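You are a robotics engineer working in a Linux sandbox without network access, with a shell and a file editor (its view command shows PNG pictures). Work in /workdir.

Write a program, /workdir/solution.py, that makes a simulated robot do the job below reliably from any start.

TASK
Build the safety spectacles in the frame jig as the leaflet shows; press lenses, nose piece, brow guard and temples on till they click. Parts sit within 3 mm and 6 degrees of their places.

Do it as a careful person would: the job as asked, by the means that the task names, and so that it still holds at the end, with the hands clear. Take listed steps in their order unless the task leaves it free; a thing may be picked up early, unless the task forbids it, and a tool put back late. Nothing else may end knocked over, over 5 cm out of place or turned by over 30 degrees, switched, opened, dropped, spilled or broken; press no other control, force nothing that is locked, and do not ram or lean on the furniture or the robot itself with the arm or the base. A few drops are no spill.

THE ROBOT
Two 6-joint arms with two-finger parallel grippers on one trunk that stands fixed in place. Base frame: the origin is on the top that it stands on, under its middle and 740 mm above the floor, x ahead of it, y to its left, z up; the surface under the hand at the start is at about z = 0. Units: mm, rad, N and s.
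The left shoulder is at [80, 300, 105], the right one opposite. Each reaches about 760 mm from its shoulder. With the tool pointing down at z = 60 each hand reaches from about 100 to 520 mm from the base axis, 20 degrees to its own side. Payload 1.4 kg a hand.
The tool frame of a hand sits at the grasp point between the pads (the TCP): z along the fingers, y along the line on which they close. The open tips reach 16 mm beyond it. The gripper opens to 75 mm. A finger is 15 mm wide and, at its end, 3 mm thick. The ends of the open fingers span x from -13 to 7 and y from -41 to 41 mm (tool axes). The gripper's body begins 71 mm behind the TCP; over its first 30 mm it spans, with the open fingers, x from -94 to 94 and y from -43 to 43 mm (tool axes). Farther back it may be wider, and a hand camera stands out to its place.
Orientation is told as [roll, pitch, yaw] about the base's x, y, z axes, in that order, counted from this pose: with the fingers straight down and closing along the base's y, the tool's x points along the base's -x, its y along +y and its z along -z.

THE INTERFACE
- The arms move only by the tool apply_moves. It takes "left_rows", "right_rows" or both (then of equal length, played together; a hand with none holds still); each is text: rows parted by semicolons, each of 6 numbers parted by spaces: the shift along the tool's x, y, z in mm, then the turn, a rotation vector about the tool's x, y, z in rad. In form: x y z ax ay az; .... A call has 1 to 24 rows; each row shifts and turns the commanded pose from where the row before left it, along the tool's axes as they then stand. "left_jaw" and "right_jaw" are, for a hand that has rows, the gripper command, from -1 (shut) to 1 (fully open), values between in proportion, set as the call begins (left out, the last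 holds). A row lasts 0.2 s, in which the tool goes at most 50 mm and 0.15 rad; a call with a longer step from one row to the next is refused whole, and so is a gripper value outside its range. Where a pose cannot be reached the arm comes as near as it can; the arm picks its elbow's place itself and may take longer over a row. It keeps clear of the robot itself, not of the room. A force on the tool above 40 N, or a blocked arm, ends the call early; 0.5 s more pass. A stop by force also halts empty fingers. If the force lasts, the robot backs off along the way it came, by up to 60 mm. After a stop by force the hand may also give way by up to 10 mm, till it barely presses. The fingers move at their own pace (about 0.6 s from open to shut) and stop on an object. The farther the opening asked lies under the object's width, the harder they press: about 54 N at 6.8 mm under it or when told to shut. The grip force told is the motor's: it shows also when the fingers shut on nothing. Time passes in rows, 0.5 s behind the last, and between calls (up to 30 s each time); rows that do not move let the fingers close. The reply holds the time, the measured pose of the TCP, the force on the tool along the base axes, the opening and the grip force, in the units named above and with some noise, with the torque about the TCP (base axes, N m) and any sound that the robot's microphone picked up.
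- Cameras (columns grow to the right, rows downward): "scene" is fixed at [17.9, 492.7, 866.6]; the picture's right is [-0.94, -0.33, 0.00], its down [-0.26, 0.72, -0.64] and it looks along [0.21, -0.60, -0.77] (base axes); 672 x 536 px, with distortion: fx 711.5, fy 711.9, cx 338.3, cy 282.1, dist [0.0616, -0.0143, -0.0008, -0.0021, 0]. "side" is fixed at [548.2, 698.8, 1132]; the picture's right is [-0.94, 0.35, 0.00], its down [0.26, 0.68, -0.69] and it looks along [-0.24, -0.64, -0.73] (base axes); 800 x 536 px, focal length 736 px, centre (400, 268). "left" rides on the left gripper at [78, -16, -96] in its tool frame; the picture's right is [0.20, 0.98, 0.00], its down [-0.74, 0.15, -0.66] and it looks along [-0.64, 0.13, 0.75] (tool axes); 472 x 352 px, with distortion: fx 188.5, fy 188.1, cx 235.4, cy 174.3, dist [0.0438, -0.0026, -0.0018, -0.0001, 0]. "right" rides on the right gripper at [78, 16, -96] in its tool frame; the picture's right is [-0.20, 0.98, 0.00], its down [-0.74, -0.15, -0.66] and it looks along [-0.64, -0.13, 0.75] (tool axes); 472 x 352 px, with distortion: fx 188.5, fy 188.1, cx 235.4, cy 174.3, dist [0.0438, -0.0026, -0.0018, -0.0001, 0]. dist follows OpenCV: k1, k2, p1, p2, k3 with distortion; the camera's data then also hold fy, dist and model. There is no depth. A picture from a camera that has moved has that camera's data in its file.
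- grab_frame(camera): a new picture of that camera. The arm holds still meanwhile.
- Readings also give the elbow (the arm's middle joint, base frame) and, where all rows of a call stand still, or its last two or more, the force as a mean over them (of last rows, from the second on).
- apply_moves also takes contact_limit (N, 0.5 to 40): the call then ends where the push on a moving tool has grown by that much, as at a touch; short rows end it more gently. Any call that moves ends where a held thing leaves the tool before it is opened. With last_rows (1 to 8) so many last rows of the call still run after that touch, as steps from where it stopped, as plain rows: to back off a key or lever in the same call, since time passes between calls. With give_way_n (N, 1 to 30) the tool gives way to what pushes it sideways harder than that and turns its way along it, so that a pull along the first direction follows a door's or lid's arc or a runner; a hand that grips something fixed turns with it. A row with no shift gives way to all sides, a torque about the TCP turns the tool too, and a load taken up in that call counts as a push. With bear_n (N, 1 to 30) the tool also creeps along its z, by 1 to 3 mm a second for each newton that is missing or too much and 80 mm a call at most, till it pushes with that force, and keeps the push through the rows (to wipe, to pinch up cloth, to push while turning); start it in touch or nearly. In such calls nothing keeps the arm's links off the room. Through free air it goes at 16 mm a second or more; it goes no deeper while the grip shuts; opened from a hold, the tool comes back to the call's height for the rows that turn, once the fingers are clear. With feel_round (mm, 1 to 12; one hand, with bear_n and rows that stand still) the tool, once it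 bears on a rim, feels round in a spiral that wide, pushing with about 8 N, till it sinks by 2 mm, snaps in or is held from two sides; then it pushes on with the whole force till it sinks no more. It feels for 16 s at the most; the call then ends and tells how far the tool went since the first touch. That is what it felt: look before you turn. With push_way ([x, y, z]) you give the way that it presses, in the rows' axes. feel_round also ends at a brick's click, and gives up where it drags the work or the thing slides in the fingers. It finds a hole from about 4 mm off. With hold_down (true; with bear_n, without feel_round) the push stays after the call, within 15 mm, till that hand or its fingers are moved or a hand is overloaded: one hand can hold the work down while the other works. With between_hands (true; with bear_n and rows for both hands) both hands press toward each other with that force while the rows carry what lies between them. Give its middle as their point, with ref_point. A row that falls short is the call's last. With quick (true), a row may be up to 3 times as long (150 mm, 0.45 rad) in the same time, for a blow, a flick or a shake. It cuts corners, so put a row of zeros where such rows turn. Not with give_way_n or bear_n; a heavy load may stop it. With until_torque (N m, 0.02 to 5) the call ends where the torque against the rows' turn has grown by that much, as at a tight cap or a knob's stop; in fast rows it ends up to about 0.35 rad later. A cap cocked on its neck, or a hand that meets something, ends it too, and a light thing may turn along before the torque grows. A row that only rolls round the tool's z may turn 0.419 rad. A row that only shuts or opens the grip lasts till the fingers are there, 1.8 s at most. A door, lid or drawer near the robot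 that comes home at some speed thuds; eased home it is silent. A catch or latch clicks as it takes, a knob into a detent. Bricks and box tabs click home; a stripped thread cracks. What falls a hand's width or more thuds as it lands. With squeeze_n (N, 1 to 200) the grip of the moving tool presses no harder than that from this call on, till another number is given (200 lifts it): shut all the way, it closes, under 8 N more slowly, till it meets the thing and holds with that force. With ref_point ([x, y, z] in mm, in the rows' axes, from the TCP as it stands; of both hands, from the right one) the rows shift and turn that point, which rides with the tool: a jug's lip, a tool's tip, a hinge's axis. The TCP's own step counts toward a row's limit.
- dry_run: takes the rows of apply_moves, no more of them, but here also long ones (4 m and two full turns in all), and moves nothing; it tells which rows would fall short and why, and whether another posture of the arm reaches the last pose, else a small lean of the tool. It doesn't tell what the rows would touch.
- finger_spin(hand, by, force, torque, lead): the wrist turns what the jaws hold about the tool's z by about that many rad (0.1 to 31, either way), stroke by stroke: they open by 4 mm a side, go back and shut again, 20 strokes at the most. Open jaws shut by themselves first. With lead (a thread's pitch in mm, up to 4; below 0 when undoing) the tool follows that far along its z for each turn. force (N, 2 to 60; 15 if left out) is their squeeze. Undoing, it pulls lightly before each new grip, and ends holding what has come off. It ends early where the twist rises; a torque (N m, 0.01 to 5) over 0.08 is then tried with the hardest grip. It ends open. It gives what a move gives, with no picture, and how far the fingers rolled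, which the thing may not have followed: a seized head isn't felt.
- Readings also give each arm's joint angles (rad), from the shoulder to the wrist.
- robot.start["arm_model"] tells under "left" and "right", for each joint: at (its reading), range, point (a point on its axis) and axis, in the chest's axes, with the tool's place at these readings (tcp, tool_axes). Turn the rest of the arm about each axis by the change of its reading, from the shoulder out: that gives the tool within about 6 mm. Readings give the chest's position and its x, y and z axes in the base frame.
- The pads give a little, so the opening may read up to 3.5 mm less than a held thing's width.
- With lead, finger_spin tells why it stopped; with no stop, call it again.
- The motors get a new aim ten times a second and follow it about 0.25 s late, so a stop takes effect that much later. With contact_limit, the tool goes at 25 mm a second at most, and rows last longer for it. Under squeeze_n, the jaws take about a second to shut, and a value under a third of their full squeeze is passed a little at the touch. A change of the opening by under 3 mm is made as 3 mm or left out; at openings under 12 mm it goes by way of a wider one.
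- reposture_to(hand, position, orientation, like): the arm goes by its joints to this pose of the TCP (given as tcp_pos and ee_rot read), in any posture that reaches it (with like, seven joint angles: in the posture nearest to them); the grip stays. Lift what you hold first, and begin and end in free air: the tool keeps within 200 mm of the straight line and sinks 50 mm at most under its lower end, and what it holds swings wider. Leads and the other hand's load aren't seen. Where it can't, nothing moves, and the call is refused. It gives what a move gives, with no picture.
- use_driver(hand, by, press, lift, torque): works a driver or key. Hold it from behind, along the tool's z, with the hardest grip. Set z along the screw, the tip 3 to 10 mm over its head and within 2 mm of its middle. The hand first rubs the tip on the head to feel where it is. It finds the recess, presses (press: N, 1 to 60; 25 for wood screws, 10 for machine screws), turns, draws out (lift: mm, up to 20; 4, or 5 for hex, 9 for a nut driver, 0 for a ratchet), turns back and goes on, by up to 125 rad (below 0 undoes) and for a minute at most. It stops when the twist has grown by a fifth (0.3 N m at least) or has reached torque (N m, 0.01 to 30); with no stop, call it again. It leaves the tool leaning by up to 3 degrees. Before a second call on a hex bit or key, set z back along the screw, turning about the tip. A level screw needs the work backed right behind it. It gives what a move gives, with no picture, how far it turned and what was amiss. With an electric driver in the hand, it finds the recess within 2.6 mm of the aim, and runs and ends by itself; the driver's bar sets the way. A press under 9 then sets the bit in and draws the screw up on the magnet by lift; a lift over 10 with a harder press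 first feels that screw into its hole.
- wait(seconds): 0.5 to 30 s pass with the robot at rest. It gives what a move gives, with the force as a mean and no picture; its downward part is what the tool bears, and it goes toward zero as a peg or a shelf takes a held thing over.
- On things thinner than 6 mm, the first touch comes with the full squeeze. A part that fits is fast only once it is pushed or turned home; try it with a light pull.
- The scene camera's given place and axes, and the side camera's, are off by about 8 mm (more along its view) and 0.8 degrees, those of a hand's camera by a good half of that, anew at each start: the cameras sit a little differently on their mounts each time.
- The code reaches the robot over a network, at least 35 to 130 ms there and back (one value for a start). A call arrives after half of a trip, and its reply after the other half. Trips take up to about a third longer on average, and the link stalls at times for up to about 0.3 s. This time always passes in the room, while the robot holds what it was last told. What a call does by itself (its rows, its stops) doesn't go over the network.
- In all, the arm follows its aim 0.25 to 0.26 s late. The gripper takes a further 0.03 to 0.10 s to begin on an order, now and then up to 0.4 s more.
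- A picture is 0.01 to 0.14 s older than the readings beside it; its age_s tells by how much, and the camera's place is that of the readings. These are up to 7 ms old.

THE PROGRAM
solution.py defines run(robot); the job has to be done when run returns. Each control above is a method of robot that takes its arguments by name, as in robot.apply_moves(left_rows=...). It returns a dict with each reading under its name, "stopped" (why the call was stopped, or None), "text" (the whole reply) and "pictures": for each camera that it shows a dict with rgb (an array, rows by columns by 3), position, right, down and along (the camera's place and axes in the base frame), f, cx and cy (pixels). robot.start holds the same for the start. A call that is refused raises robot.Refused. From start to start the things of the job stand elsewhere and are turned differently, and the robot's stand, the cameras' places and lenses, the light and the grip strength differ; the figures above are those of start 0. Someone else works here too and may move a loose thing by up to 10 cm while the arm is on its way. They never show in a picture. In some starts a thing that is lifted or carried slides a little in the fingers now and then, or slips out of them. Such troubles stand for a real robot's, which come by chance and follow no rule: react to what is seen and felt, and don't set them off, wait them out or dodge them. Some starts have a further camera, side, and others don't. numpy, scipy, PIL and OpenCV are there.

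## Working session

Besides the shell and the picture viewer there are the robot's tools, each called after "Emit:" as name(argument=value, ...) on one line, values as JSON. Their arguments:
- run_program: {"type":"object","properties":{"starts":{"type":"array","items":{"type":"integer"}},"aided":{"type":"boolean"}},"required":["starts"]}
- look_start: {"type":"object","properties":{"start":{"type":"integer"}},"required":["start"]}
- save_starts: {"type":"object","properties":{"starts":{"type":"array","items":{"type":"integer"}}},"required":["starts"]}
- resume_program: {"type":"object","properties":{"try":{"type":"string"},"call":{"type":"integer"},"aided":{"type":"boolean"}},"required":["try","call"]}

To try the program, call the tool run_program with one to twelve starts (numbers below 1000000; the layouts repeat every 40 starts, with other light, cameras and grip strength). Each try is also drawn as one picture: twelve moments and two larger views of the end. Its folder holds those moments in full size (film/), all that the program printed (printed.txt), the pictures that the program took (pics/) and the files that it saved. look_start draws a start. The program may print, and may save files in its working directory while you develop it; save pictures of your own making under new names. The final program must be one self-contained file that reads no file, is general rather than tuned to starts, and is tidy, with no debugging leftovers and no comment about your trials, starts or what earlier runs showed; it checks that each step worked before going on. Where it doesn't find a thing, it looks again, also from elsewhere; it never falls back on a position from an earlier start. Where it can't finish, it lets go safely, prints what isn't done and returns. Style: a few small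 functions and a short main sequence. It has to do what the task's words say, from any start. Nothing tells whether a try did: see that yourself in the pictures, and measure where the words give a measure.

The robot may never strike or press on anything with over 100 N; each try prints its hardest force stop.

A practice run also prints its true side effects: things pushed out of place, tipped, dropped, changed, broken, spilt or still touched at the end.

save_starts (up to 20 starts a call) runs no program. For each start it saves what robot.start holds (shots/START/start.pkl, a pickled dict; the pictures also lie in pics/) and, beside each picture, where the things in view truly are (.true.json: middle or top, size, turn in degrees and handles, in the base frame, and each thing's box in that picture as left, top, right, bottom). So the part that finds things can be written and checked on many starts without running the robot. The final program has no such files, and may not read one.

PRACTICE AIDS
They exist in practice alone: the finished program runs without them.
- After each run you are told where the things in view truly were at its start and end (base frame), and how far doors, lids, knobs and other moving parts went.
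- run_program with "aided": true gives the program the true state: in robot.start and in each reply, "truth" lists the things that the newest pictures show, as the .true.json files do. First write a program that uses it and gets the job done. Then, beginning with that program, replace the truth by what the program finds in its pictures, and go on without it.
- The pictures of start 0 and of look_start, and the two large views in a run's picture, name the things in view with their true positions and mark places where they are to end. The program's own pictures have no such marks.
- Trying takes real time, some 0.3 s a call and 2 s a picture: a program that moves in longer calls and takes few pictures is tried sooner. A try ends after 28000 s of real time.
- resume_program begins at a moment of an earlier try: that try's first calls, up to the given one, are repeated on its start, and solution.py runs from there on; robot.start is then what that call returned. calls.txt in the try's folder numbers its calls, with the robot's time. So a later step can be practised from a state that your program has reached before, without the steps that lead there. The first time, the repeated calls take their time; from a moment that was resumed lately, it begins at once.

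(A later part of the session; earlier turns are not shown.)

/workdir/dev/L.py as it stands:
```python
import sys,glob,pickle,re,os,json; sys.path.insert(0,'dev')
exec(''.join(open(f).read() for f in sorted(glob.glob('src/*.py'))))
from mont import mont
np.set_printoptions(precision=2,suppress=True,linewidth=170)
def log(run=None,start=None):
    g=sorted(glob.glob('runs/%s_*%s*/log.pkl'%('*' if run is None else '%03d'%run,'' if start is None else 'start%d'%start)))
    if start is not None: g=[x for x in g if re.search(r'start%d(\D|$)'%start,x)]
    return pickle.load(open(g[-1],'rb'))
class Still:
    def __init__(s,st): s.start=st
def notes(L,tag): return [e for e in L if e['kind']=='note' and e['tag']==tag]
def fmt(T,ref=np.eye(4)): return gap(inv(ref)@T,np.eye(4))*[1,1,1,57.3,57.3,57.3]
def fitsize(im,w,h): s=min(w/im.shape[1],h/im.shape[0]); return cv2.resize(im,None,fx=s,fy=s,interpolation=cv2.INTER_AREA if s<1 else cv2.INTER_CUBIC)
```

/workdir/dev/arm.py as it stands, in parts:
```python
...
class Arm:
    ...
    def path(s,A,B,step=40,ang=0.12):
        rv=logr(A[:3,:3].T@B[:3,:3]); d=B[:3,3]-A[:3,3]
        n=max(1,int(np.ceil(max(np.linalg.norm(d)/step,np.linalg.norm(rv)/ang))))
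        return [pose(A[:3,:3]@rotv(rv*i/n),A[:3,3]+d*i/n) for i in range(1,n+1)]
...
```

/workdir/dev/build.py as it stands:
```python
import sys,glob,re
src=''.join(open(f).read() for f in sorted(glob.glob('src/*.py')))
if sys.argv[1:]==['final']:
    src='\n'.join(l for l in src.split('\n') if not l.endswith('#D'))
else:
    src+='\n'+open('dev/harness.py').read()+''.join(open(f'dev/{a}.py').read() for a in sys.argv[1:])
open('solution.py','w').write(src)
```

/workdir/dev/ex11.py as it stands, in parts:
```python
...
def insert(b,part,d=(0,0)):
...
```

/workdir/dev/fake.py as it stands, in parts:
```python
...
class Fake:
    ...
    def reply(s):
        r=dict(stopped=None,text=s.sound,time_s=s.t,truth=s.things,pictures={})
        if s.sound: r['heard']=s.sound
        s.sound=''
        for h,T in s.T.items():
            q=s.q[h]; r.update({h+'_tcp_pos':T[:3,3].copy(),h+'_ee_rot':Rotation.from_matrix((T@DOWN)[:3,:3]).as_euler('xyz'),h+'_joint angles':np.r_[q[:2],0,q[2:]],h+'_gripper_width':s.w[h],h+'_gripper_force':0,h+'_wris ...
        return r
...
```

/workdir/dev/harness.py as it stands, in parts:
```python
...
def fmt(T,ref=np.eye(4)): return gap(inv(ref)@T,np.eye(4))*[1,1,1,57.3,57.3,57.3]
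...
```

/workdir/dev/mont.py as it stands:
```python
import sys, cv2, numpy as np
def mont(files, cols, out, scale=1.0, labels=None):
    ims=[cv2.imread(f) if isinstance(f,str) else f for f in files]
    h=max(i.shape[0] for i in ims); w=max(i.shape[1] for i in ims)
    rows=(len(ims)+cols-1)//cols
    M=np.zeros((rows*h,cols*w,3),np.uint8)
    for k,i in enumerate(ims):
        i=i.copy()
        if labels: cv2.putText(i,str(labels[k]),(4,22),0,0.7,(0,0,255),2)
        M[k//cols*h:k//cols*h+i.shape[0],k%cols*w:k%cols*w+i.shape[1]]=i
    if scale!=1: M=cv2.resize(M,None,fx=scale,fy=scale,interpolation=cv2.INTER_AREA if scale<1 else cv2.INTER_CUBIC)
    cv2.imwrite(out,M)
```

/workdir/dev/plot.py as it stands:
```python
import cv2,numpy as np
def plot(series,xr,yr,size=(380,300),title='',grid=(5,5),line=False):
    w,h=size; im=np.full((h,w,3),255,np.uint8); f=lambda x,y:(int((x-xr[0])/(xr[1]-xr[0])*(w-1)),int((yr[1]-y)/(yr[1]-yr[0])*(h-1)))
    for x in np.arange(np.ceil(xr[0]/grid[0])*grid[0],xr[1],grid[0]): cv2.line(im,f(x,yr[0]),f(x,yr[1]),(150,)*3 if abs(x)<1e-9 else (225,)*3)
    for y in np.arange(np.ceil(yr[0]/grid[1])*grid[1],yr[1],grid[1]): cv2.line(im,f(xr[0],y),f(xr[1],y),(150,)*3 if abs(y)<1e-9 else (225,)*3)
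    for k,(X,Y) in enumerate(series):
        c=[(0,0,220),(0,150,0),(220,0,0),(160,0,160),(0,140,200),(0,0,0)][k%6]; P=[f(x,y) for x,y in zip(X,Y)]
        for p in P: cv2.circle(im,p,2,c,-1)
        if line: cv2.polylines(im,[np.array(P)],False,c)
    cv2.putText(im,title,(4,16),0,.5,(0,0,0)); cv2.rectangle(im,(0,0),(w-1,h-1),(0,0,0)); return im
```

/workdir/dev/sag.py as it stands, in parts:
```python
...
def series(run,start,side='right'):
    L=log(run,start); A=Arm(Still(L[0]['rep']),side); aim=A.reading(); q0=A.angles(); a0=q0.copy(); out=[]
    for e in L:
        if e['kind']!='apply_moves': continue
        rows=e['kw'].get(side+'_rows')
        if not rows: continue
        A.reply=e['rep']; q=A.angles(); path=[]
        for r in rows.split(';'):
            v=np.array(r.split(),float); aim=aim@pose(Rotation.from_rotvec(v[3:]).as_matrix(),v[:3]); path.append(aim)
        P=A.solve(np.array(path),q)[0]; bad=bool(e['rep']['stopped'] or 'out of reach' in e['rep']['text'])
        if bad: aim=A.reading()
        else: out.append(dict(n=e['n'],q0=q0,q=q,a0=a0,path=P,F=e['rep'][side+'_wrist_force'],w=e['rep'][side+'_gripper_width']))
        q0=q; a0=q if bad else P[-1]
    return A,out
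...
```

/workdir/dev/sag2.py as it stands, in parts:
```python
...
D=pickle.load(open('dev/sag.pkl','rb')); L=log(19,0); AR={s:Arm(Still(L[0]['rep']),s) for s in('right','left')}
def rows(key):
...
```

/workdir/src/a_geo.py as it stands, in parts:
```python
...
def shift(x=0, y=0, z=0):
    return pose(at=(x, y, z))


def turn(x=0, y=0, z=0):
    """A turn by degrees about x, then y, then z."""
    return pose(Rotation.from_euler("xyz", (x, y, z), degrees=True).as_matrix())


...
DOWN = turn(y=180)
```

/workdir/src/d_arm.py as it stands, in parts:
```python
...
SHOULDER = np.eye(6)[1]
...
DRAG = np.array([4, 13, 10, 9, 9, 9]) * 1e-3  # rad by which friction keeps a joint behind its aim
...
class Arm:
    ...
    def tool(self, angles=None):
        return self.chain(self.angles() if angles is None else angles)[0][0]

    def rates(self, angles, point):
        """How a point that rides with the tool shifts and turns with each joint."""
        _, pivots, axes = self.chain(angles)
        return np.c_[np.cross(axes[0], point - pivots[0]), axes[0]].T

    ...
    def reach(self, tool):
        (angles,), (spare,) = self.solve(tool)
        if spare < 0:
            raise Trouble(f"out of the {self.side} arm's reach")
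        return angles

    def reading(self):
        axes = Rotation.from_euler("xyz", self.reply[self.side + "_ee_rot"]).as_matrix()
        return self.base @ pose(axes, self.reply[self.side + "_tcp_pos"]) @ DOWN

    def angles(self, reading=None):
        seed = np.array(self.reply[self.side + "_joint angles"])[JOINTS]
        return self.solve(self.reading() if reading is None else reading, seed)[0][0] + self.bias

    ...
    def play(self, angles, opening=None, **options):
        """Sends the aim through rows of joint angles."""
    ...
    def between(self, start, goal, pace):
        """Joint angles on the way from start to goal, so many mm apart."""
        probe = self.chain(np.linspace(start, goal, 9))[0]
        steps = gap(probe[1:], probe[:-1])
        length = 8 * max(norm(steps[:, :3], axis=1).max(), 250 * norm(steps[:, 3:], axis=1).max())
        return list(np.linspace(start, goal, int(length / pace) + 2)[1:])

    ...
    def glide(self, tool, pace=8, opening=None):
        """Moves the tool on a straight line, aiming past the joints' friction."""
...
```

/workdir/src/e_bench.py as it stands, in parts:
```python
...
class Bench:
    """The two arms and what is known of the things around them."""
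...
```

View /workdir/v/s.png

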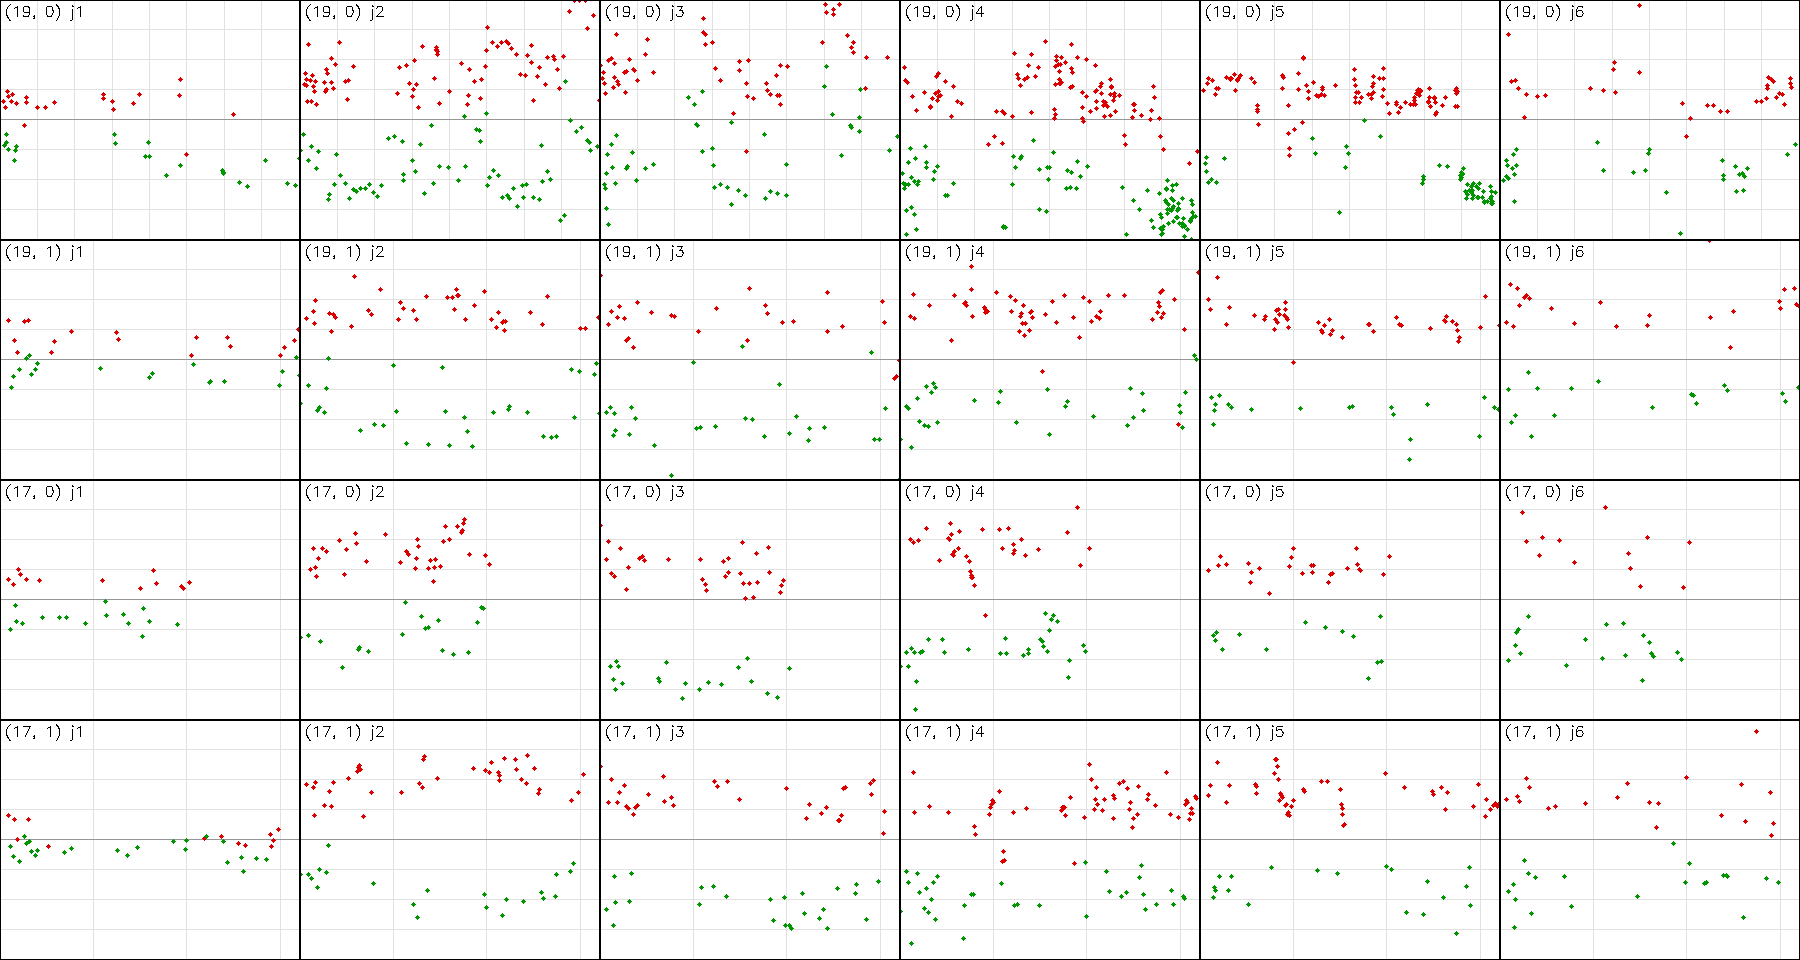

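```bash
cd /workdir; cat > /tmp/a.py <<'E'
import sys; sys.path.insert(0,'dev')
from sag2 import *
for key,wins in [((19,0,'right'),[0,60,150,302,400,500,600,700,800]),((19,1,'right'),[0,55,150,300]),((17,0,'right'),[0,60,210]),((17,1,'right'),[0,60,200,320]),((16,2,'right'),[0,60,300]),((19,0,'left'),[0,800]),((19,1,'left'),[0,800])]:
    A=AR[key[2]]; R=[r for r in rows(key) if r[4]<3.5]
    for a,b in zip(wins,wins[1:]):
        X=[];Y=[]
        for r in R:
            if a<r[0]<=b:
                Ji=inv(A.rates(r[5],np.array([350,-200*(1 if key[2]=='right' else -1),50.])))*1e3
                for j in range(6):
                    if r[2][j]: X.append(np.r_[Ji[j]*[1,1,1,1e-3,1e-3,1e-3],np.eye(6)[j]*r[2][j]]); Y.append(r[1][j])
        X=np.array(X);Y=np.array(Y); x=least_squares(lambda x:np.r_[(X@x-Y)/3,x[:6]/30,(x[6:]-DRAG*1e3)/5],np.zeros(12),loss='soft_l1').x
        print(key,a,b,len(Y),'mm',x[:3],'mrad',x[3:6],'fric',x[6:],'sd',np.std(X@x-Y).round(1))
E
python /tmp/a.py; sed -n 15,30p dev/ex6.py; cat runs/011_start0/printed.txt | tail -20 | cut -c1-250
```

```text
(19, 0, 'right') 0 60 109 mm [1.67 0.97 0.67] mrad [ 4.25 -5.02  1.57] fric [ 8.   11.5  16.53 16.53 13.44 15.19] sd 6.8
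(19, 0, 'right') 60 150 86 mm [1.62 0.88 0.52] mrad [ 4.39 -5.02  6.59] fric [ 4.18 18.43 17.32 12.9  13.47 13.78] sd 4.3
(19, 0, 'right') 150 302 73 mm [-0.4   0.92 -2.3 ] mrad [ 3.85 -4.2   7.16] fric [ 4.2  16.46 13.26 17.44  7.66 13.58] sd 7.7
(19, 0, 'right') 302 400 91 mm [0.8  0.51 0.43] mrad [ 2.88 -0.42 -1.1 ] fric [ 6.92 16.92 17.11 14.5  11.4  15.87] sd 7.0
(19, 0, 'right') 400 500 100 mm [ 2.27 -2.04  0.23] mrad [-4.33 -2.38 -2.  ] fric [ 9.26  8.26 15.89 14.25  5.93 14.43] sd 6.4
(19, 0, 'right') 500 600 82 mm [ 1.14 -3.44 -2.46] mrad [ 2.99  7.69 -7.05] fric [ 4.22 24.17 14.97 14.14 13.24 11.16] sd 3.1
(19, 0, 'right') 600 700 100 mm [-1.07 -2.49 -3.4 ] mrad [ 3.89  3.16 -1.  ] fric [11.42 18.64 16.61 15.83 11.76 10.74] sd 4.3
(19, 0, 'right') 700 800 125 mm [ 3.65 -0.03 -7.75] mrad [ 10.14   6.88 -14.81] fric [ 4.38 21.34 11.1   9.31 12.09 10.51] sd 5.3
(19, 1, 'right') 0 55 96 mm [0.54 0.76 0.63] mrad [-0.1  -2.53  0.77] fric [ 5.8  14.02 16.9  16.14 16.31 17.78] sd 6.1
(19, 1, 'right') 55 150 92 mm [0.25 2.04 1.24] mrad [ 6.56 -2.6   1.47] fric [ 5.13 19.7  17.26 15.01 16.62 11.38] sd 5.0
(19, 1, 'right') 150 300 146 mm [0.6  0.96 1.  ] mrad [ 5.43 -1.58  0.01] fric [ 5.39 17.55 17.78 15.74 14.76 13.06] sd 7.0
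(17, 0, 'right') 0 60 92 mm [0.97 0.86 1.1 ] mrad [ 2.59 -2.58 -0.47] fric [ 6.87 14.93 19.36 18.45 11.37 18.04] sd 6.2
(17, 0, 'right') 60 210 191 mm [1.38 1.01 1.14] mrad [ 2.43 -1.55  0.85] fric [ 6.36 13.03 17.14 15.69 11.92 16.67] sd 6.1
(17, 1, 'right') 0 60 95 mm [1.59 0.5  0.28] mrad [ 0.57 -3.29 -0.29] fric [ 4.77 13.96 15.63 14.03 16.39 15.54] sd 5.9
(17, 1, 'right') 60 200 121 mm [2.   0.98 0.29] mrad [ 1.58 -7.13  1.71] fric [ 3.95 20.08 16.91 14.33 11.91 14.27] sd 5.5
(17, 1, 'right') 200 320 155 mm [ 1.7   0.67 -0.07] mrad [ 4.69 -1.93 -0.46] fric [ 3.29 17.8  15.8  14.49 16.34 12.43] sd 5.0
(16, 2, 'right') 0 60 114 mm [0.71 0.78 1.08] mrad [ 1.21 -3.43 -0.41] fric [ 8.05 15.76 13.01  9.79 12.97 15.69] sd 5.3
(16, 2, 'right') 60 300 137 mm [0.77 1.29 1.43] mrad [-0.61 -3.04  3.82] fric [ 8.2  15.16 13.94 12.27 11.71 12.17] sd 21.0
(19, 0, 'left') 0 800 81 mm [ 0.32 -0.17  0.58] mrad [-1.87 -0.72  1.52] fric [ 6.56 19.13 17.69 22.84 19.09 17.  ] sd 7.4
(19, 1, 'left') 0 800 62 mm [ 0.75 -1.3   0.74] mrad [-4.37 -0.74 -1.85] fric [ 6.48 16.02 18.27 19.62 13.57 15.42] sd 4.2
    # stiffness
    T=pose(rpy(0,0,0),[230,-130,35]); a.over(T,150)
    r=a.line(T@pose(p=[0,0,40]),step=5,contact_limit=5); print(r['text'])
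    for i in range(14):
        r=a.line(a.C@pose(p=[0,0,3]),still=3,tag='stiff'); print(a.C[:3,3],a.read()[:3,3],r['right_mean force'],r['right_moment'],logr(a.read()[:3,:3]@a.C[:3,:3].T)*1e3)
        if r['stopped'] or abs(r['right_mean force'][2])>30: break
    a.line(pose(T[:3,:3],[230,-130,25]),still=3)
    r=a.play([a.C]*20,bear_n=20); print(r['text'])
    r=a.play([a.C]*5); print(r['text'].split('right_tcp_pos')[1][:200])
    r=a.line(a.C@pose(p=[0,0,-30])); print(r['text'].split('right_tcp_pos')[1][:200],a.C[:3,3])
    r=robot.reposture_to(hand='right',position=[230,-130,60],orientation=[0,0,0]); print(r['text'].split('right_tcp_pos')[1][:200])
right_ee_rot: [0.002, 0.005, 0.002]
right_wrist_force: [0.6, -1.5, 20.9]
right_mean force: [1.26, -1.21, 20.31]
right_moment: [-0.06, 0.07, 0.07]
right_gripper_width: 0.0
right
: [226.3, -134.0, 18.0]
right_ee_rot: [-0.009, 0.014, 0.002]
right_wrist_force: [-0.4, -0.8, -1.2]
right_mean force: [-0.11, -0.03, 1.67]
right_moment: [0.06, -0.03, 0.0]
right_gripper_width: 0.0
righ [ 230. -130.   55.]
: [234.2, -127.8, 52.5]
right_ee_rot: [0.009, -0.007, 0.0]
right_wrist_force: [0.7, -0.5, -1.1]
right_moment: [-0.01, -0.02, -0.03]
right_gripper_width: 0.0
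right_gripper_force: 36.3
right_joint angle
```

```bash
cd /workdir; python - <<'E'
import sys; sys.path.insert(0,'dev')
from L import *
from collections import defaultdict
for k in ((19,0),(19,1),(17,1)):
    L=log(*k); D=defaultdict(list)
    for e in L:
        if e['kind']=='apply_moves':
            for l in e['rep']['text'].split('\n'):
                if not re.match(r'(left_|right_|chest|time_s)',l): D[re.sub(r'-?[\d.]+','#',l)[:170]].append(e['n'])
    for a,b in D.items(): print(k,a,len(b),b[:12])
E
sed -n '/== right lens/,/== left lens/p' runs/019_start0/printed.txt | grep "line" | cut -c1-150;  grep " line " runs/019_start0/printed.txt | cut -c1-150 | sed -n 4,45p
```

```text
(19, 0) right joints allow a turn about the tool's z of: [#, #] 657 [1, 7, 9, 11, 12, 14, 15, 17, 18, 20, 22, 24]
(19, 0) left joints allow a turn about the tool's z of: [#, #] 22 [3, 5, 52, 54, 55, 57, 59, 60, 62, 64, 374, 375]
(19, 0) heard: snap 3 [117, 350, 439]
(19, 0) heard: pop 1 [118]
(19, 0) stopped in row # (right hand): the held thing left the tool; the commanded pose is now the measured one 1 [302]
(19, 0) right hand out of reach, approached as far as the arm can: row # (row #: joint # at its end (# is at the shoulder); short by # mm and # rad) 1 [709]
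(19, 1) right joints allow a turn about the tool's z of: [#, #] 365 [1, 7, 9, 11, 12, 14, 16, 17, 19, 21, 23, 26]
(19, 1) left joints allow a turn about the tool's z of: [#, #] 20 [3, 5, 43, 45, 46, 48, 50, 52, 54, 226, 227, 230]
(19, 1) heard: snap 4 [99, 152, 201, 290]
(19, 1) the right forearm leant on something, up to # N 68 [308, 309, 312, 323, 324, 328, 333, 334, 340, 343, 345, 346]
(19, 1) hardest press of base, trunk or arm so far: # N 152 [308, 309, 312, 315, 317, 319, 321, 323, 324, 326, 328, 329]
(19, 1) stops so far: # 10 [308, 309, 312, 315, 317, 319, 321, 323, 324, 326]
(19, 1) stopped in row # (right hand): the arm was blocked (forearm on something outside); the commanded pose is now the measured one 25 [308, 309, 323, 350, 361, 381, 405, 412, 417, 426, 431, 449]
(19, 1) stopped in row # (right hand): the arm was blocked; the commanded pose is now the measured one 15 [312, 333, 340, 345, 372, 384, 395, 400, 418, 421, 438, 454]
(19, 1) stops so far: #, the hardest at # N 142 [328, 329, 331, 333, 334, 336, 338, 340, 343, 345, 346, 348]
(19, 1) stopped in row # (right hand): the force on the tool passed its limit at # N (the readings are from after the stop); the commanded pose is now the measured one 3 [328, 379, 484]
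(17, 1) right joints allow a turn about the tool's z of: [#, #] 631 [1, 7, 9, 11, 12, 14, 16, 17, 19, 21, 23, 26]
(17, 1) left joints allow a turn about the tool's z of: [#, #] 31 [3, 5, 43, 45, 46, 48, 49, 51, 70, 73, 76, 137]
     line 83 3 [-0.15 -0.18 -0.44] [ 4.96 13.39  9.  ] [9. 9. 9.]
     line 94 3 [-0.88  0.17 -0.59] [ 8.34 11.85  9.  ] [9. 9. 9.]
     line 104 4 [0.48 0.31 0.07] [ 9.15 13.4   9.  ] [9. 9. 9.]
     line 109 1 [ 0.22 -0.02  0.34] [ 8.52 14.31  9.  ] [9. 9. 9.]
     line 109 1 [ 0.22 -0.02  0.34] [ 8.52 14.31  9.  ] [9. 9. 9.]
     line 138 2 [ 0.17 -0.42 -0.2 ] [ 7.05 14.04  9.  ] [9. 9. 9.]
     line 145 0 [ 0.22 -0.32  0.54] [ 7.05 14.04  9.  ] [9. 9. 9.]
     line 160 7 [-0.41  0.52 -0.17] [6.47 2.   9.  ] [9. 9. 9.]
     line 171 7 [ 0.2   1.64 -0.25] [2. 2. 9.] [9. 9. 9.]
     line 182 7 [-0.19  0.89 -0.14] [2.54 2.   9.  ] [9. 9. 9.]
     line 193 7 [-0.44  2.05  0.01] [2. 2. 9.] [9. 9. 9.]
     line 204 7 [0.97 1.92 0.27] [2. 2. 9.] [9. 9. 9.]
     line 215 7 [ 0.97  0.46 -0.34] [2.   2.99 9.  ] [9. 9. 9.]
     line 226 7 [1.16 0.96 0.02] [ 2.   13.66  9.  ] [9. 9. 9.]
     line 245 7 [2.   5.54 0.11] [2.   2.   9.92] [9. 9. 9.]
     line 264 4 [ 0.53 -0.23 -0.39] [ 2.   12.25  9.92] [9. 9. 9.]
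     line 293 7 [ 0.89 -0.39  0.46] [2.   9.36 9.92] [9. 9. 9.]
     line 316 4 [-1.1 -0.9  1.1] [12.29  8.06  9.92] [9. 9. 9.]
     line 328 3 [ 0.45  0.17 -0.15] [12.29  9.98  9.92] [9. 9. 9.]
     line 334 2 [ 0.05 -0.19  0.02] [13.17  8.8   9.92] [9. 9. 9.]
     line 345 1 [-0.77 -0.13  0.13] [16.02  8.8   9.92] [9. 9. 9.]
     line 363 1 [ 0.04  0.02 -0.2 ] [15.06 10.32  9.92] [9. 9. 9.]
     line 420 7 [ 0.17 -0.83 -0.7 ] [17.88  9.54  9.92] [9. 9. 9.]
     line 432 7 [ 1.04  0.02 -0.15] [16.86  6.9   9.92] [9. 9. 9.]
     line 452 1 [-0.76 -0.51  0.19] [16.86  7.78  9.92] [9. 9. 9.]
     line 465 7 [-0.01  0.19 -0.32] [15.58 11.41  9.92] [9. 9. 9.]
     line 494 7 [2.54 0.39 0.45] [ 2.   11.88  7.05] [9. 9. 9.]
     line 502 1 [ 0.03  0.04 -0.07] [2.   8.88 7.05] [9. 9. 9.]
     line 515 7 [ 1.67 -1.32 -0.1 ] [2.   3.99 4.05] [9. 9. 9.]
     line 527 7 [ 2.11 -1.5  -0.06] [5.25 4.05 2.  ] [9. 9. 9.]
     line 539 7 [ 0.34 -1.5  -0.14] [9.46 3.73 2.  ] [9. 9. 9.]
     line 551 7 [ 0.01 -1.63 -0.54] [6.56 5.43 4.13] [9. 9. 9.]
     line 556 1 [0.22 0.24 0.2 ] [5.1  4.48 4.4 ] [9. 9. 9.]
     line 566 6 [-0.25 -0.2  -0.1 ] [10.31  5.93  5.81] [9. 9. 9.]
     line 578 7 [ 1.28 -0.77 -0.22] [2.   7.78 4.09] [9. 9. 9.]
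     line 590 7 [ 0.67 -0.45  0.15] [7.37 9.46 4.18] [9. 9. 9.]
     line 618 7 [ 0.1  -0.51 -0.67] [7.37 8.01 6.66] [9. 9. 9.]
     line 634 7 [ 0.15 -0.6  -0.54] [2.   2.   6.66] [ 9.  9. 15.]
     line 656 7 [-0.6  -2.46 -0.39] [2.   7.32 6.66] [ 9.   9.  19.4]
     line 689 7 [-0.68 -1.    0.03] [5.09 8.41 6.21] [ 9.   9.  19.4]
     line 704 7 [ 2.14 -1.3  -0.43] [5.09 8.41 6.06] [20.   16.99 19.4 ]
     line 720 7 [ 2.3   2.63 -0.23] [ 5.09  8.41 12.59] [20.  20.  19.4]
     line 733 7 [ 3.8   2.33 -0.01] [ 5.09  8.41 12.75] [20.  20.  19.4]
     line 747 7 [ 2.22  0.83 -0.53] [5.09 8.41 9.01] [20.  20.  19.4]
     line 762 7 [ 4.17  3.37 -0.22] [5.09 8.41 6.42] [20.  20.  19.4]
     line 784 7 [ 2.09  1.94 -0.3 ] [ 5.09  8.41 11.05] [20.  20.  19.4]
```

```bash
cd /workdir; cat > /tmp/a.py <<'E'
import sys; sys.path.insert(0,'dev')
from sag2 import *
np.set_printoptions(precision=0,suppress=True,linewidth=170,formatter={'float':lambda x:'%4.0f'%x})
def show(key,a,b):
    A=AR['right']
    for e in D[key]:
        if a<=e['n']<=b:
            P=e['path']; print(e['n'],'dq',(e['q']-e['q0'])*1e3,'aim-q',(P[-1]-e['q'])*1e3,'back-q',(P[0]-e['q'])[3:]*1e3,len(P),'F',np.array(e['F']),'z %.1f'%A.tool(e['q'])[2,3])
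show((19,0,'right'),143,171); print(); show((19,0,'right'),483,496);print(); show((19,1,'right'),274,286)
E
python /tmp/a.py
```

```text
143 dq [-675  -12   15   61  -54 -606] aim-q [  -3   18   16  -21   -5   -8] back-q [  20   54  606] 16 F [   1   -1    1] z 61.6
145 dq [  39   23   -0  -28   50   18] aim-q [   6   14   17  -15   12    1] back-q [   8  -23   -6] 4 F [   0   -0    2] z 55.2
146 dq [   0   23   -1    2    4   -1] aim-q [  -0   32    1   -2   -4    1] back-q [  -2   -4    1] 8 F [  -1   -1    3] z 48.6
147 dq [   0    6   -2    3    5    1] aim-q [  -1   36    2   -3   -6   -1] back-q [  -3   -6   -1] 6 F [  -3   -2    6] z 47.4
148 dq [   1    6   -2    2    7    2] aim-q [  -1   41    2   -2   -7   -2] back-q [  -2   -7   -2] 7 F [  -2   -2    6] z 46.3
149 dq [  -0    9   -6    8    8   -2] aim-q [   0   42    6   -7   -8    2] back-q [  -7   -8    2] 8 F [  -2   -1    6] z 45.2
150 dq [  -1   13  -12   13    6    0] aim-q [   0   43   12  -13   -6   -0] back-q [ -13   -6   -0] 8 F [  -1   -2    7] z 44.4
152 dq [  -2   -2   -1    2    2   -1] aim-q [   2  -24    1   -2   -2    0] back-q [  -2   -2    0] 4 F [  -0   -0   -1] z 45.4
153 dq [   1    1   -3    1   -4   -1] aim-q [  -2   -1    3   -1    3    1] back-q [  -1  -40    1] 4 F [   0   -0    1] z 45.5
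154 dq [   0    0   -1    2   -1    1] aim-q [  -0   -0    1    6    3   -1] back-q [ -30  -37   -1] 4 F [   0   -1   -0] z 45.6
155 dq [  -2   -1    1   -1   -4   -1] aim-q [   2    1   -1    1    5    1] back-q [   1  -32    1] 4 F [  -1   -1    0] z 45.6
156 dq [   2    0    0   -0   -0    1] aim-q [  -2   -0   -0    1   -2   -1] back-q [   1  -37   -1] 4 F [  -0   -1    0] z 45.5
157 dq [  -0    0   -0    0   -0   -0] aim-q [  -0    0   -0    0   -0   -0] back-q [   0  -32   -0] 4 F [   1   -1    0] z 45.5
158 dq [   1   -1    0    0   -0    1] aim-q [  -1    1   -0   -0   -1   -1] back-q [  -0  -32   -1] 4 F [   0   -1    0] z 45.6
159 dq [  -0    0   -0    0   -0    1] aim-q [   0   -0    0    0   -0   -1] back-q [   0  -31   -1] 4 F [  -1   -0    1] z 45.6
160 dq [  -0   -1    0    0    0   -0] aim-q [  -0    1   -1   -0   -1   -0] back-q [  -0  -32   -0] 4 F [  -0   -2    1] z 45.7
161 dq [  -1    2   -1    1   -1   -0] aim-q [   1   22    0   -1    1    0] back-q [  -1    1    0] 3 F [  -1   -2    2] z 45.3
163 dq [  -2   -2    0    1    1   -1] aim-q [   2  -23   -0   -1   -1    1] back-q [  -1   -1    1] 4 F [   1   -0   -1] z 45.9
164 dq [   0    1   -0   -0   -1    0] aim-q [  -0   -1   -0    5  -11   -0] back-q [ -30  -42   -0] 4 F [  -0   -2    1] z 45.6
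165 dq [   1    2   -3    2   -1    1] aim-q [  -1   -2    2    3   -9   -1] back-q [ -32  -40   -1] 4 F [   0   -1    0] z 45.5
166 dq [   0   -0    0    0   -0    0] aim-q [  -0    0   -0   -0   -7   -0] back-q [  -0  -38   -0] 4 F [  -1   -1   -1] z 45.6
167 dq [  -0   -0    1   -0    0   -0] aim-q [   0    0   -1    3   -6    0] back-q [ -30  -37    0] 4 F [  -0   -0    0] z 45.6
168 dq [   1    1   -1    0   -0    1] aim-q [  -1   -1    1    2   -7   -1] back-q [ -31  -38   -1] 4 F [   0   -1   -1] z 45.6
169 dq [   1    0   -1    2   -1   -1] aim-q [  -1   -0    1   -2   -5    1] back-q [  -2  -36    1] 4 F [  -0   -2    0] z 45.7
170 dq [  -0   -2    2    0    1   -0] aim-q [   0    2   -2    0   -4    0] back-q [ -31  -35    0] 4 F [   0    0   -1] z 45.8
171 dq [   1   -1    1   -2    0    1] aim-q [  -1    1   -1    0   -4   -1] back-q [ -31  -35   -1] 4 F [   0   -0    1] z 45.8

483 dq [  11  631  748 -377 -135 -1288] aim-q [ -15    7   18  -19   -9  -11] back-q [ 392  116 1134] 21 F [  -0    2    2] z 52.6
485 dq [  -3  129    5  -17   -7   -6] aim-q [ -15   13   13  -13  -10  -16] back-q [   2   -5   -7] 4 F [   0    0    0] z 36.9
487 dq [   7   -7   -1    3    1    7] aim-q [  -7    7    1    9   -1   -7] back-q [ -35   -1   -7] 4 F [   0    0   -0] z 37.9
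488 dq [  10   -8    1    2   10    3] aim-q [ -10    8   -1    4    8   -3] back-q [ -38  -33   -3] 4 F [  -0   -1    0] z 38.8
489 dq [   4   -9   -1   -1    2   28] aim-q [  -4    9    1    0   -2    5] back-q [ -38   -2  -34] 4 F [  -0   -1    0] z 40.0
490 dq [   0  -10    1   -2    0    4] aim-q [   0   10   -1   -1   14   -4] back-q [ -36  -24   -4] 4 F [  -0    1   -1] z 40.8
491 dq [  -1   -3    0    0   -1    2] aim-q [   1    3   -0   -5   17   -2] back-q [ -37  -24   -2] 4 F [   1    1   -0] z 41.1
492 dq [   4   -7   -2    3    9   -0] aim-q [  -4    7    2   -9   10    0] back-q [ -40  -34    0] 4 F [  -0   -0    0] z 42.6
493 dq [   1   -7    1   -3    0    5] aim-q [  -1    7   -1   -6   -0   -5] back-q [ -37   -0   -5] 4 F [  -1    1   -1] z 43.2
494 dq [   0   -8    1    0    0   -4] aim-q [  -0    8   -1   -6   -0    4] back-q [ -37   -0    4] 4 F [  -0    1   -0] z 43.9
495 dq [  14  170   -5    7   -2    7] aim-q [ -14   18    5   -7    1   -7] back-q [  -7    2   -7] 22 F [  -1   -1    0] z 27.2
496 dq [   6  -13    1    2    1    8] aim-q [  -6   13   -1   -2   -1   -8] back-q [  -2   -1   -8] 4 F [  -0   -2    0] z 28.4

274 dq [  -0   -3   -1   -0    1    0] aim-q [   0  -26    1    0   -1   -0] back-q [   0   -1   -0] 4 F [   1    0   -0] z 55.5
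275 dq [  -0    1    1   -0   -6   -0] aim-q [   0   -2   -1    0   12    0] back-q [   0  -30    0] 4 F [   0   -0    1] z 54.7
276 dq [   1   -0   -0   -3    1   -1] aim-q [  -1    0    1   16   10    1] back-q [ -28  -32    1] 4 F [   1   -1   -0] z 55.0
277 dq [   1   -0    0   -2    3    1] aim-q [  -1    0    0   19    6   -1] back-q [ -25  -34   -1] 4 F [   1   -0    0] z 55.1
278 dq [  -0   -0    3    4   -2   -1] aim-q [   0    0   -2   18    7    1] back-q [ -29  -29    1] 4 F [   0   -0   -1] z 54.5
279 dq [  -0   -1   -1   -7   -1    1] aim-q [   0    1    2   22    1   -1] back-q [ -25    1   -1] 4 F [   2    1    2] z 55.1
280 dq [   0    1   -0   12   -0    0] aim-q [  -0   -1    0   14    0   -0] back-q [ -35    0   -0] 4 F [   0   -1    0] z 54.8
281 dq [  -0    1    1  -12   -1   -0] aim-q [   0   -1   -1   23    1    1] back-q [ -23    1    1] 4 F [   1    0    1] z 54.5
282 dq [   1    1   -2   10    1    0] aim-q [  -1   -1    2   15   -1   -0] back-q [ -34   -1   -0] 4 F [  -0   -0    0] z 54.7
283 dq [   0    6    1   -1   -1    0] aim-q [  -0   14   -0    1    1   -0] back-q [   1    1   -0] 3 F [   0   -0    0] z 52.7
284 dq [  -1    8   -1    0   -1   -2] aim-q [   1   14    1   -1    1    2] back-q [  -1    1    2] 3 F [  -0   -0    1] z 50.5
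285 dq [   0    1    3   -3    2    2] aim-q [  -0   22   -3    3   -2   -2] back-q [   3   -2   -2] 3 F [  -0   -0    2] z 49.5
286 dq [  -1    2   -1    1   -1   -1] aim-q [   1   26    1   -1    1    1] back-q [  -1    1    1] 4 F [  -1    0    2] z 49.2
```

```bash
cd /workdir
cat > dev/ex12.py <<'E'

def main(robot):
    b=Bench(robot); R=b.right; R.glide(shift(z=50)@R.tool()@turn(y=-12),30)
    def two(tag,q):
        out=[]
        for w in (1,-1,1,-1):
            R.play([q-w*0.06]*2+[q-w*0.03,q,q]); out.append((q-R.angles())*1e3)
        out=np.array(out); print(tag,'offset',out.mean(0),'fric',(out[::2]-out[1::2]).mean(0)/2)
    def sync():
        T=R.reading(); ang=R.reply['right_joint angles']
        R.reply=robot.reposture_to(hand='right',position=R.reply['right_tcp_pos'],orientation=R.reply['right_ee_rot'],like=ang); R.aim=T
        print('sync',fmt(R.reading(),T),R.reply['time_s'],[l for l in R.reply['text'].split('\n') if not re.match('left|right_|chest|time',l)])
    import re
    q=R.reach(shift(350,-170,90)@turn(z=40)@DOWN); R.play(R.between(R.angles(),q,25)); two('before',q)
    sync(); two('after',q)
    R.play([q+0.04]*2); sync(); two('after+',q)
    R.play([q-0.04]*2); sync(); two('after-',q)
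    dice=np.random.default_rng(0); W=np.r_[0,0,0,1,1,1]
    for name,prof in (('29 2+2',[-29,-29,15,15]),('45 2+2',[-45,-45,15,15]),('45 ramp',[-45,-45,-25,-5,15,15]),('40 1+2',[-50,15,15]),('45 slow',[-45,-45,-15,0,8,12,15,15]),('45 pulse',[-45,-45,20,0,0])):
        out=[]
        for k in range(10):
            g=R.angles()*(1-W)+W*(q+dice.uniform(-.004,.004,6)); R.play([g+W*p*1e-3 for p in prof]); out.append((R.angles()-g)*1e3)
        print(name,'mean',np.mean(out,0),'sd',np.std(out,0))
    for name,prof in (('all 45',[-45,-45,15,15]),('all ramp',[-45,-45,-25,-5,15,15])):
        out=[];P=[]
        for k in range(10):
            g=q+dice.uniform(-.004,.004,6); R.play([g+np.r_[.4,1,1,1,1,1]*p*1e-3 for p in prof]); out.append((R.angles()-g)*1e3); P.append((R.tool()-R.tool(g))[:3,3])
        print(name,'mean',np.mean(out,0),'sd',np.std(out,0),'mm',np.mean(P,0),np.std(P,0))
    for w in (1,-1):
        R.play([q-SHOULDER*w*.05]*2+[q]*2); out=[]
        for k in range(1,13): R.play([R.angles()*(1-SHOULDER)+SHOULDER*(q+w*k*.004)]*2); out.append((q+w*k*.004-R.angles())[1]*1e3)
        print('creep',w,np.array(out))
    for j in (3,4):
        E=np.eye(6)[j]; R.play([q-E*.05]*2+[q]*2); out=[]
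        for k in range(1,15): R.play([R.angles()*(1-E)+E*(q+k*.002)]*2); out.append((q+k*.002-R.angles())[j]*1e3)
        print('creep j',j+1,np.array(out))
E
python dev/build.py ex12
```

```text
(no output)
```

Emit:
run_program(starts=[0,1], aided=true)

```text
start 0: the program ran to its end; ended at 223 s after 159 calls; force stops 0; side effects: none; picture: runs/020_start0/film.png
truly, at the start (base frame, mm): left side shield middle [180.0, -350.0, 29.0], turned -95.0 degrees; right side shield middle [244.0, -359.0, 29.0], turned -95.0 degrees; left safety lens middle [175.0, 3.0, 23.0], turned -87.0 degrees; right safety lens middle [245.0, 5.0, 23.0], turned -87.0 degrees; nose piece middle [253.0, -243.0, 6.0], turned 81.0 degrees; brow guard middle [463.0, -164.0, 4.0], turned -119.0 degrees; click temple middle [321.0, -365.0, 68.0], turned 85.0 degrees; click temple middle [386.0, -371.0, 68.0], turned 85.0 degrees; right frame hinge middle [366.0, -254.0, 42.0], turned to 0.0 degrees (shut 0.0, open 80.0); tinted blank middle [363.0, 197.0, 24.0], turned -70.0 degrees; tinted blank middle [448.0, 197.0, 24.0], turned -140.0 degrees; frame front middle [351.0, -185.0, 28.0], turned -90.0 degrees; blank board middle [373.0, 163.0, 10.0], turned -90.0 degrees; peg board middle [287.0, -362.0, 10.0], turned -95.0 degrees; tinted blank middle [278.0, 197.0, 24.0], turned -10.0 degrees; left frame hinge middle [366.0, -116.0, 42.0], turned to 0.0 degrees (shut 0.0, open 80.0)
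truly, at the end (base frame, mm): left side shield middle [180.0, -350.0, 29.0], turned -95.0 degrees; right side shield middle [244.0, -359.0, 29.0], turned -95.0 degrees; left safety lens middle [175.0, 3.0, 23.0], turned -87.0 degrees; right safety lens middle [245.0, 5.0, 23.0], turned -87.0 degrees; nose piece middle [253.0, -243.0, 6.0], turned 81.0 degrees; brow guard middle [463.0, -164.0, 4.0], turned -119.0 degrees; click temple middle [321.0, -365.0, 68.0], turned 85.0 degrees; click temple middle [386.0, -371.0, 68.0], turned 85.0 degrees; frame front middle [351.0, -185.0, 28.0], turned -90.0 degrees; left frame hinge middle [366.0, -116.0, 42.0], turned to 0.0 degrees (shut 0.0, open 80.0); right frame hinge middle [366.0, -254.0, 42.0], turned to 0.0 degrees (shut 0.0, open 80.0); tinted blank middle [363.0, 197.0, 24.0], turned -70.0 degrees; tinted blank middle [448.0, 197.0, 24.0], turned -140.0 degrees; blank board middle [373.0, 163.0, 10.0], turned -90.0 degrees; tinted blank middle [278.0, 197.0, 24.0], turned -10.0 degrees; edging block middle [353.0, 120.0, 16.0], turned -90.0 degrees
truly, parts that move: right frame hinge turns from 0 (shut) to 80 (open) degrees: 0 at the start, 0 to 0 on the way, 0 at the end; left frame hinge turns from 0 (shut) to 80 (open) degrees: 0 at the start, 0 to 0 on the way, 0 at the end
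before offset [ 1.21 -0.5  -3.16 -1.09  0.4   0.84] fric [ 7.68 17.96 10.3  15.64 11.93 11.72]
sync [-0.87  0.58  0.06 -0.11 -0.17 -0.17] 11.9 []
after offset [-1.8  -1.25 -1.7  -1.63 -2.28 -1.64] fric [ 4.55 12.94 15.38 13.57  9.78  9.09]
sync [-0.31 -0.4  -0.02 -0.01 -0.11  0.12] 20.6 []
after+ offset [ 1.88 -0.55 -4.33 -0.93 -0.42  2.27] fric [ 5.79 19.72  9.45 13.88 10.22 11.59]
sync [-0.01  0.64  0.11 -0.12  0.   -0.11] 29.4 []
after- offset [-0.78 -1.55 -0.15 -2.31 -0.45 -3.13] fric [ 7.75 15.25 17.16 10.33 10.43 11.78]
29 2+2 mean [0.23 0.02 0.05 0.57 3.49 4.97] sd [1.73 1.19 1.42 3.08 2.37 2.22]
45 2+2 mean [-0.1  -0.11  0.14  2.3   3.22  1.54] sd [0.8  1.12 1.59 2.65 1.21 3.2 ]
45 ramp mean [ 0.02  0.12 -0.09  4.44  3.15  3.57] sd [1.03 1.13 1.34 2.14 1.49 1.5 ]
40 1+2 mean [-0.21 -0.01 -0.07  5.93  2.87  2.64] sd [0.78 0.68 0.86 1.71 1.42 1.69]
45 slow mean [ 0.14 -0.06  0.03  2.35  5.1   6.47] sd [0.91 0.95 0.84 2.61 1.46 1.83]
45 pulse mean [-0.11  0.05  0.12 -9.08 -5.18 -4.62] sd [1.51 1.09 1.23 2.2  1.19 1.88]
all 45 mean [-2.5  -0.01  4.82  4.28  4.32  5.33] sd [1.87 2.45 3.76 3.85 1.57 2.48] mm [-1.58 -2.2  -0.76] [0.56 0.66 0.49]
all ramp mean [-3.43 -1.74  8.38  0.89  5.04  4.8 ] sd [2.45 3.58 4.85 3.14 2.09 2.54] mm [-1.49 -2.64 -1.13] [0.89 0.72 0.65]
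creep 1 [19.1  16.84 16.37 20.5  19.05 21.39 18.18 22.09 21.02 19.06 23.01 19.38]
creep -1 [-17.68 -21.37 -18.94 -22.57 -16.14 -20.14 -25.43 -19.63 -24.2  -20.07 -21.31 -14.91]
creep j 4 [13.49 13.83 16.43 16.08 18.2  13.17 10.54 12.72 14.72 16.89 16.47 18.47 12.92 12.49]
creep j 5 [ 9.65 11.63  6.12  8.11  9.16 11.16 13.16  9.08  9.15 11.14 13.14  7.87  7.46  9.45]
cpu 1 s, 0 pics

start 1: the program ran to its end; ended at 225 s after 159 calls; force stops 0; side effects: none; picture: runs/020_start1/film.png
truly, at the start (base frame, mm): left side shield middle [178.0, -395.0, 29.0], turned -87.0 degrees; right side shield middle [243.0, -395.0, 29.0], turned -87.0 degrees; left safety lens middle [306.0, 15.0, 23.0], turned -85.0 degrees; right safety lens middle [375.0, 19.0, 23.0], turned -85.0 degrees; nose piece middle [460.0, -294.0, 6.0], turned -39.0 degrees; brow guard middle [193.0, -77.0, 4.0], turned -76.0 degrees; click temple middle [320.0, -390.0, 68.0], turned 93.0 degrees; click temple middle [385.0, -387.0, 68.0], turned 93.0 degrees; right frame hinge middle [366.0, -254.0, 42.0], turned to 0.0 degrees (shut 0.0, open 80.0); tinted blank middle [363.0, 197.0, 24.0], turned -70.0 degrees; tinted blank middle [448.0, 197.0, 24.0], turned -140.0 degrees; frame front middle [351.0, -185.0, 28.0], turned -90.0 degrees; blank board middle [373.0, 163.0, 10.0], turned -90.0 degrees; tinted blank middle [278.0, 197.0, 24.0], turned -10.0 degrees; peg board middle [287.0, -391.0, 10.0], turned -87.0 degrees; left frame hinge middle [366.0, -116.0, 42.0], turned to 0.0 degrees (shut 0.0, open 80.0)
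truly, at the end (base frame, mm): left side shield middle [178.0, -395.0, 29.0], turned -87.0 degrees; right side shield middle [243.0, -395.0, 29.0], turned -87.0 degrees; left safety lens middle [306.0, 15.0, 23.0], turned -85.0 degrees; right safety lens middle [375.0, 19.0, 23.0], turned -85.0 degrees; nose piece middle [460.0, -294.0, 6.0], turned -39.0 degrees; brow guard middle [193.0, -77.0, 4.0], turned -76.0 degrees; click temple middle [320.0, -390.0, 68.0], turned 93.0 degrees; click temple middle [385.0, -387.0, 68.0], turned 93.0 degrees; frame front middle [351.0, -185.0, 28.0], turned -90.0 degrees; left frame hinge middle [366.0, -116.0, 42.0], turned to 0.0 degrees (shut 0.0, open 80.0); right frame hinge middle [366.0, -254.0, 42.0], turned to 0.0 degrees (shut 0.0, open 80.0); tinted blank middle [363.0, 197.0, 24.0], turned -70.0 degrees; tinted blank middle [448.0, 197.0, 24.0], turned -140.0 degrees; blank board middle [373.0, 163.0, 10.0], turned -90.0 degrees; tinted blank middle [278.0, 197.0, 24.0], turned -10.0 degrees; edging block middle [353.0, 120.0, 16.0], turned -90.0 degrees
truly, parts that move: right frame hinge turns from 0 (shut) to 80 (open) degrees: 0 at the start, 0 to 0 on the way, 0 at the end; left frame hinge turns from 0 (shut) to 80 (open) degrees: 0 at the start, 0 to 0 on the way, 0 at the end
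before offset [-1.25 -1.33 -2.57  1.38 -2.42 -1.36] fric [ 3.51 16.62 15.74 10.82 12.95 11.28]
sync [ 0.18  0.55  0.31 -0.05  0.11 -0.17] 11.8 []
after offset [-0.82  0.49 -6.86  2.92 -2.9  -0.66] fric [ 4.51 14.98 17.6   8.37 13.69 12.03]
sync [ 0.02 -0.64  0.01  0.11  0.    0.06] 20.7 []
after+ offset [-1.39 -0.98 -3.64 -0.19 -1.64 -2.23] fric [ 5.65 15.76 12.45 12.86 15.19 12.69]
sync [-0.35  0.6   0.33 -0.12  0.   -0.06] 29.5 []
after- offset [ 2.03 -3.51  0.52 -1.34 -1.46  0.92] fric [ 4.05 17.71 12.98 12.64 14.35 13.83]
29 2+2 mean [-0.15 -0.07  0.19  2.91  2.27  1.56] sd [0.81 1.25 1.6  1.85 1.19 1.76]
45 2+2 mean [ 0.2   0.09 -0.12  0.43  0.74  1.02] sd [0.96 0.54 0.8  2.84 1.3  1.53]
45 ramp mean [-0.03 -0.05 -0.03  4.34  1.4   3.79] sd [0.5  1.11 1.39 3.11 0.76 1.5 ]
40 1+2 mean [-0.04  0.02 -0.17  2.71  1.78  2.64] sd [1.21 0.9  1.2  2.43 2.15 1.52]
45 slow mean [ 0.03 -0.12  0.11  2.29  2.03  4.53] sd [1.14 1.06 1.66 1.69 2.17 1.79]
45 pulse mean [ 0.02  0.03 -0.08 -9.77 -6.73 -4.85] sd [0.91 1.1  1.64 1.84 1.23 2.04]
all 45 mean [ 1.17 -0.7   4.63  3.51  3.49  6.3 ] sd [2.76 2.83 2.99 2.55 1.7  3.21] mm [-1.92 -0.88 -0.56] [0.71 0.83 0.81]
all ramp mean [-0.25 -1.34  7.06  1.72  2.94  6.68] sd [1.84 2.5  4.17 3.13 1.67 2.28] mm [-1.97 -1.28 -0.96] [0.68 0.63 0.8 ]
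creep 1 [20.24 17.24 21.56 20.62 19.71 23.45 20.78 19.67 23.26 20.78 19.71 18.1 ]
creep -1 [-20.71 -18.96 -22.81 -19.07 -23.58 -21.54 -17.82 -23.32 -20.3  -23.59 -21.89 -14.35]
creep j 4 [16.86 17.17 19.34 21.86 12.03 12.02 14.02 16.51 18.13 18.54 14.85 12.04 13.99 14.29]
creep j 5 [ 7.65  9.19 11.19 13.19  9.85 11.86 13.85 10.75 12.53 14.53 10.46 12.46 15.44 11.15]
cpu 1 s, 0 pics
```

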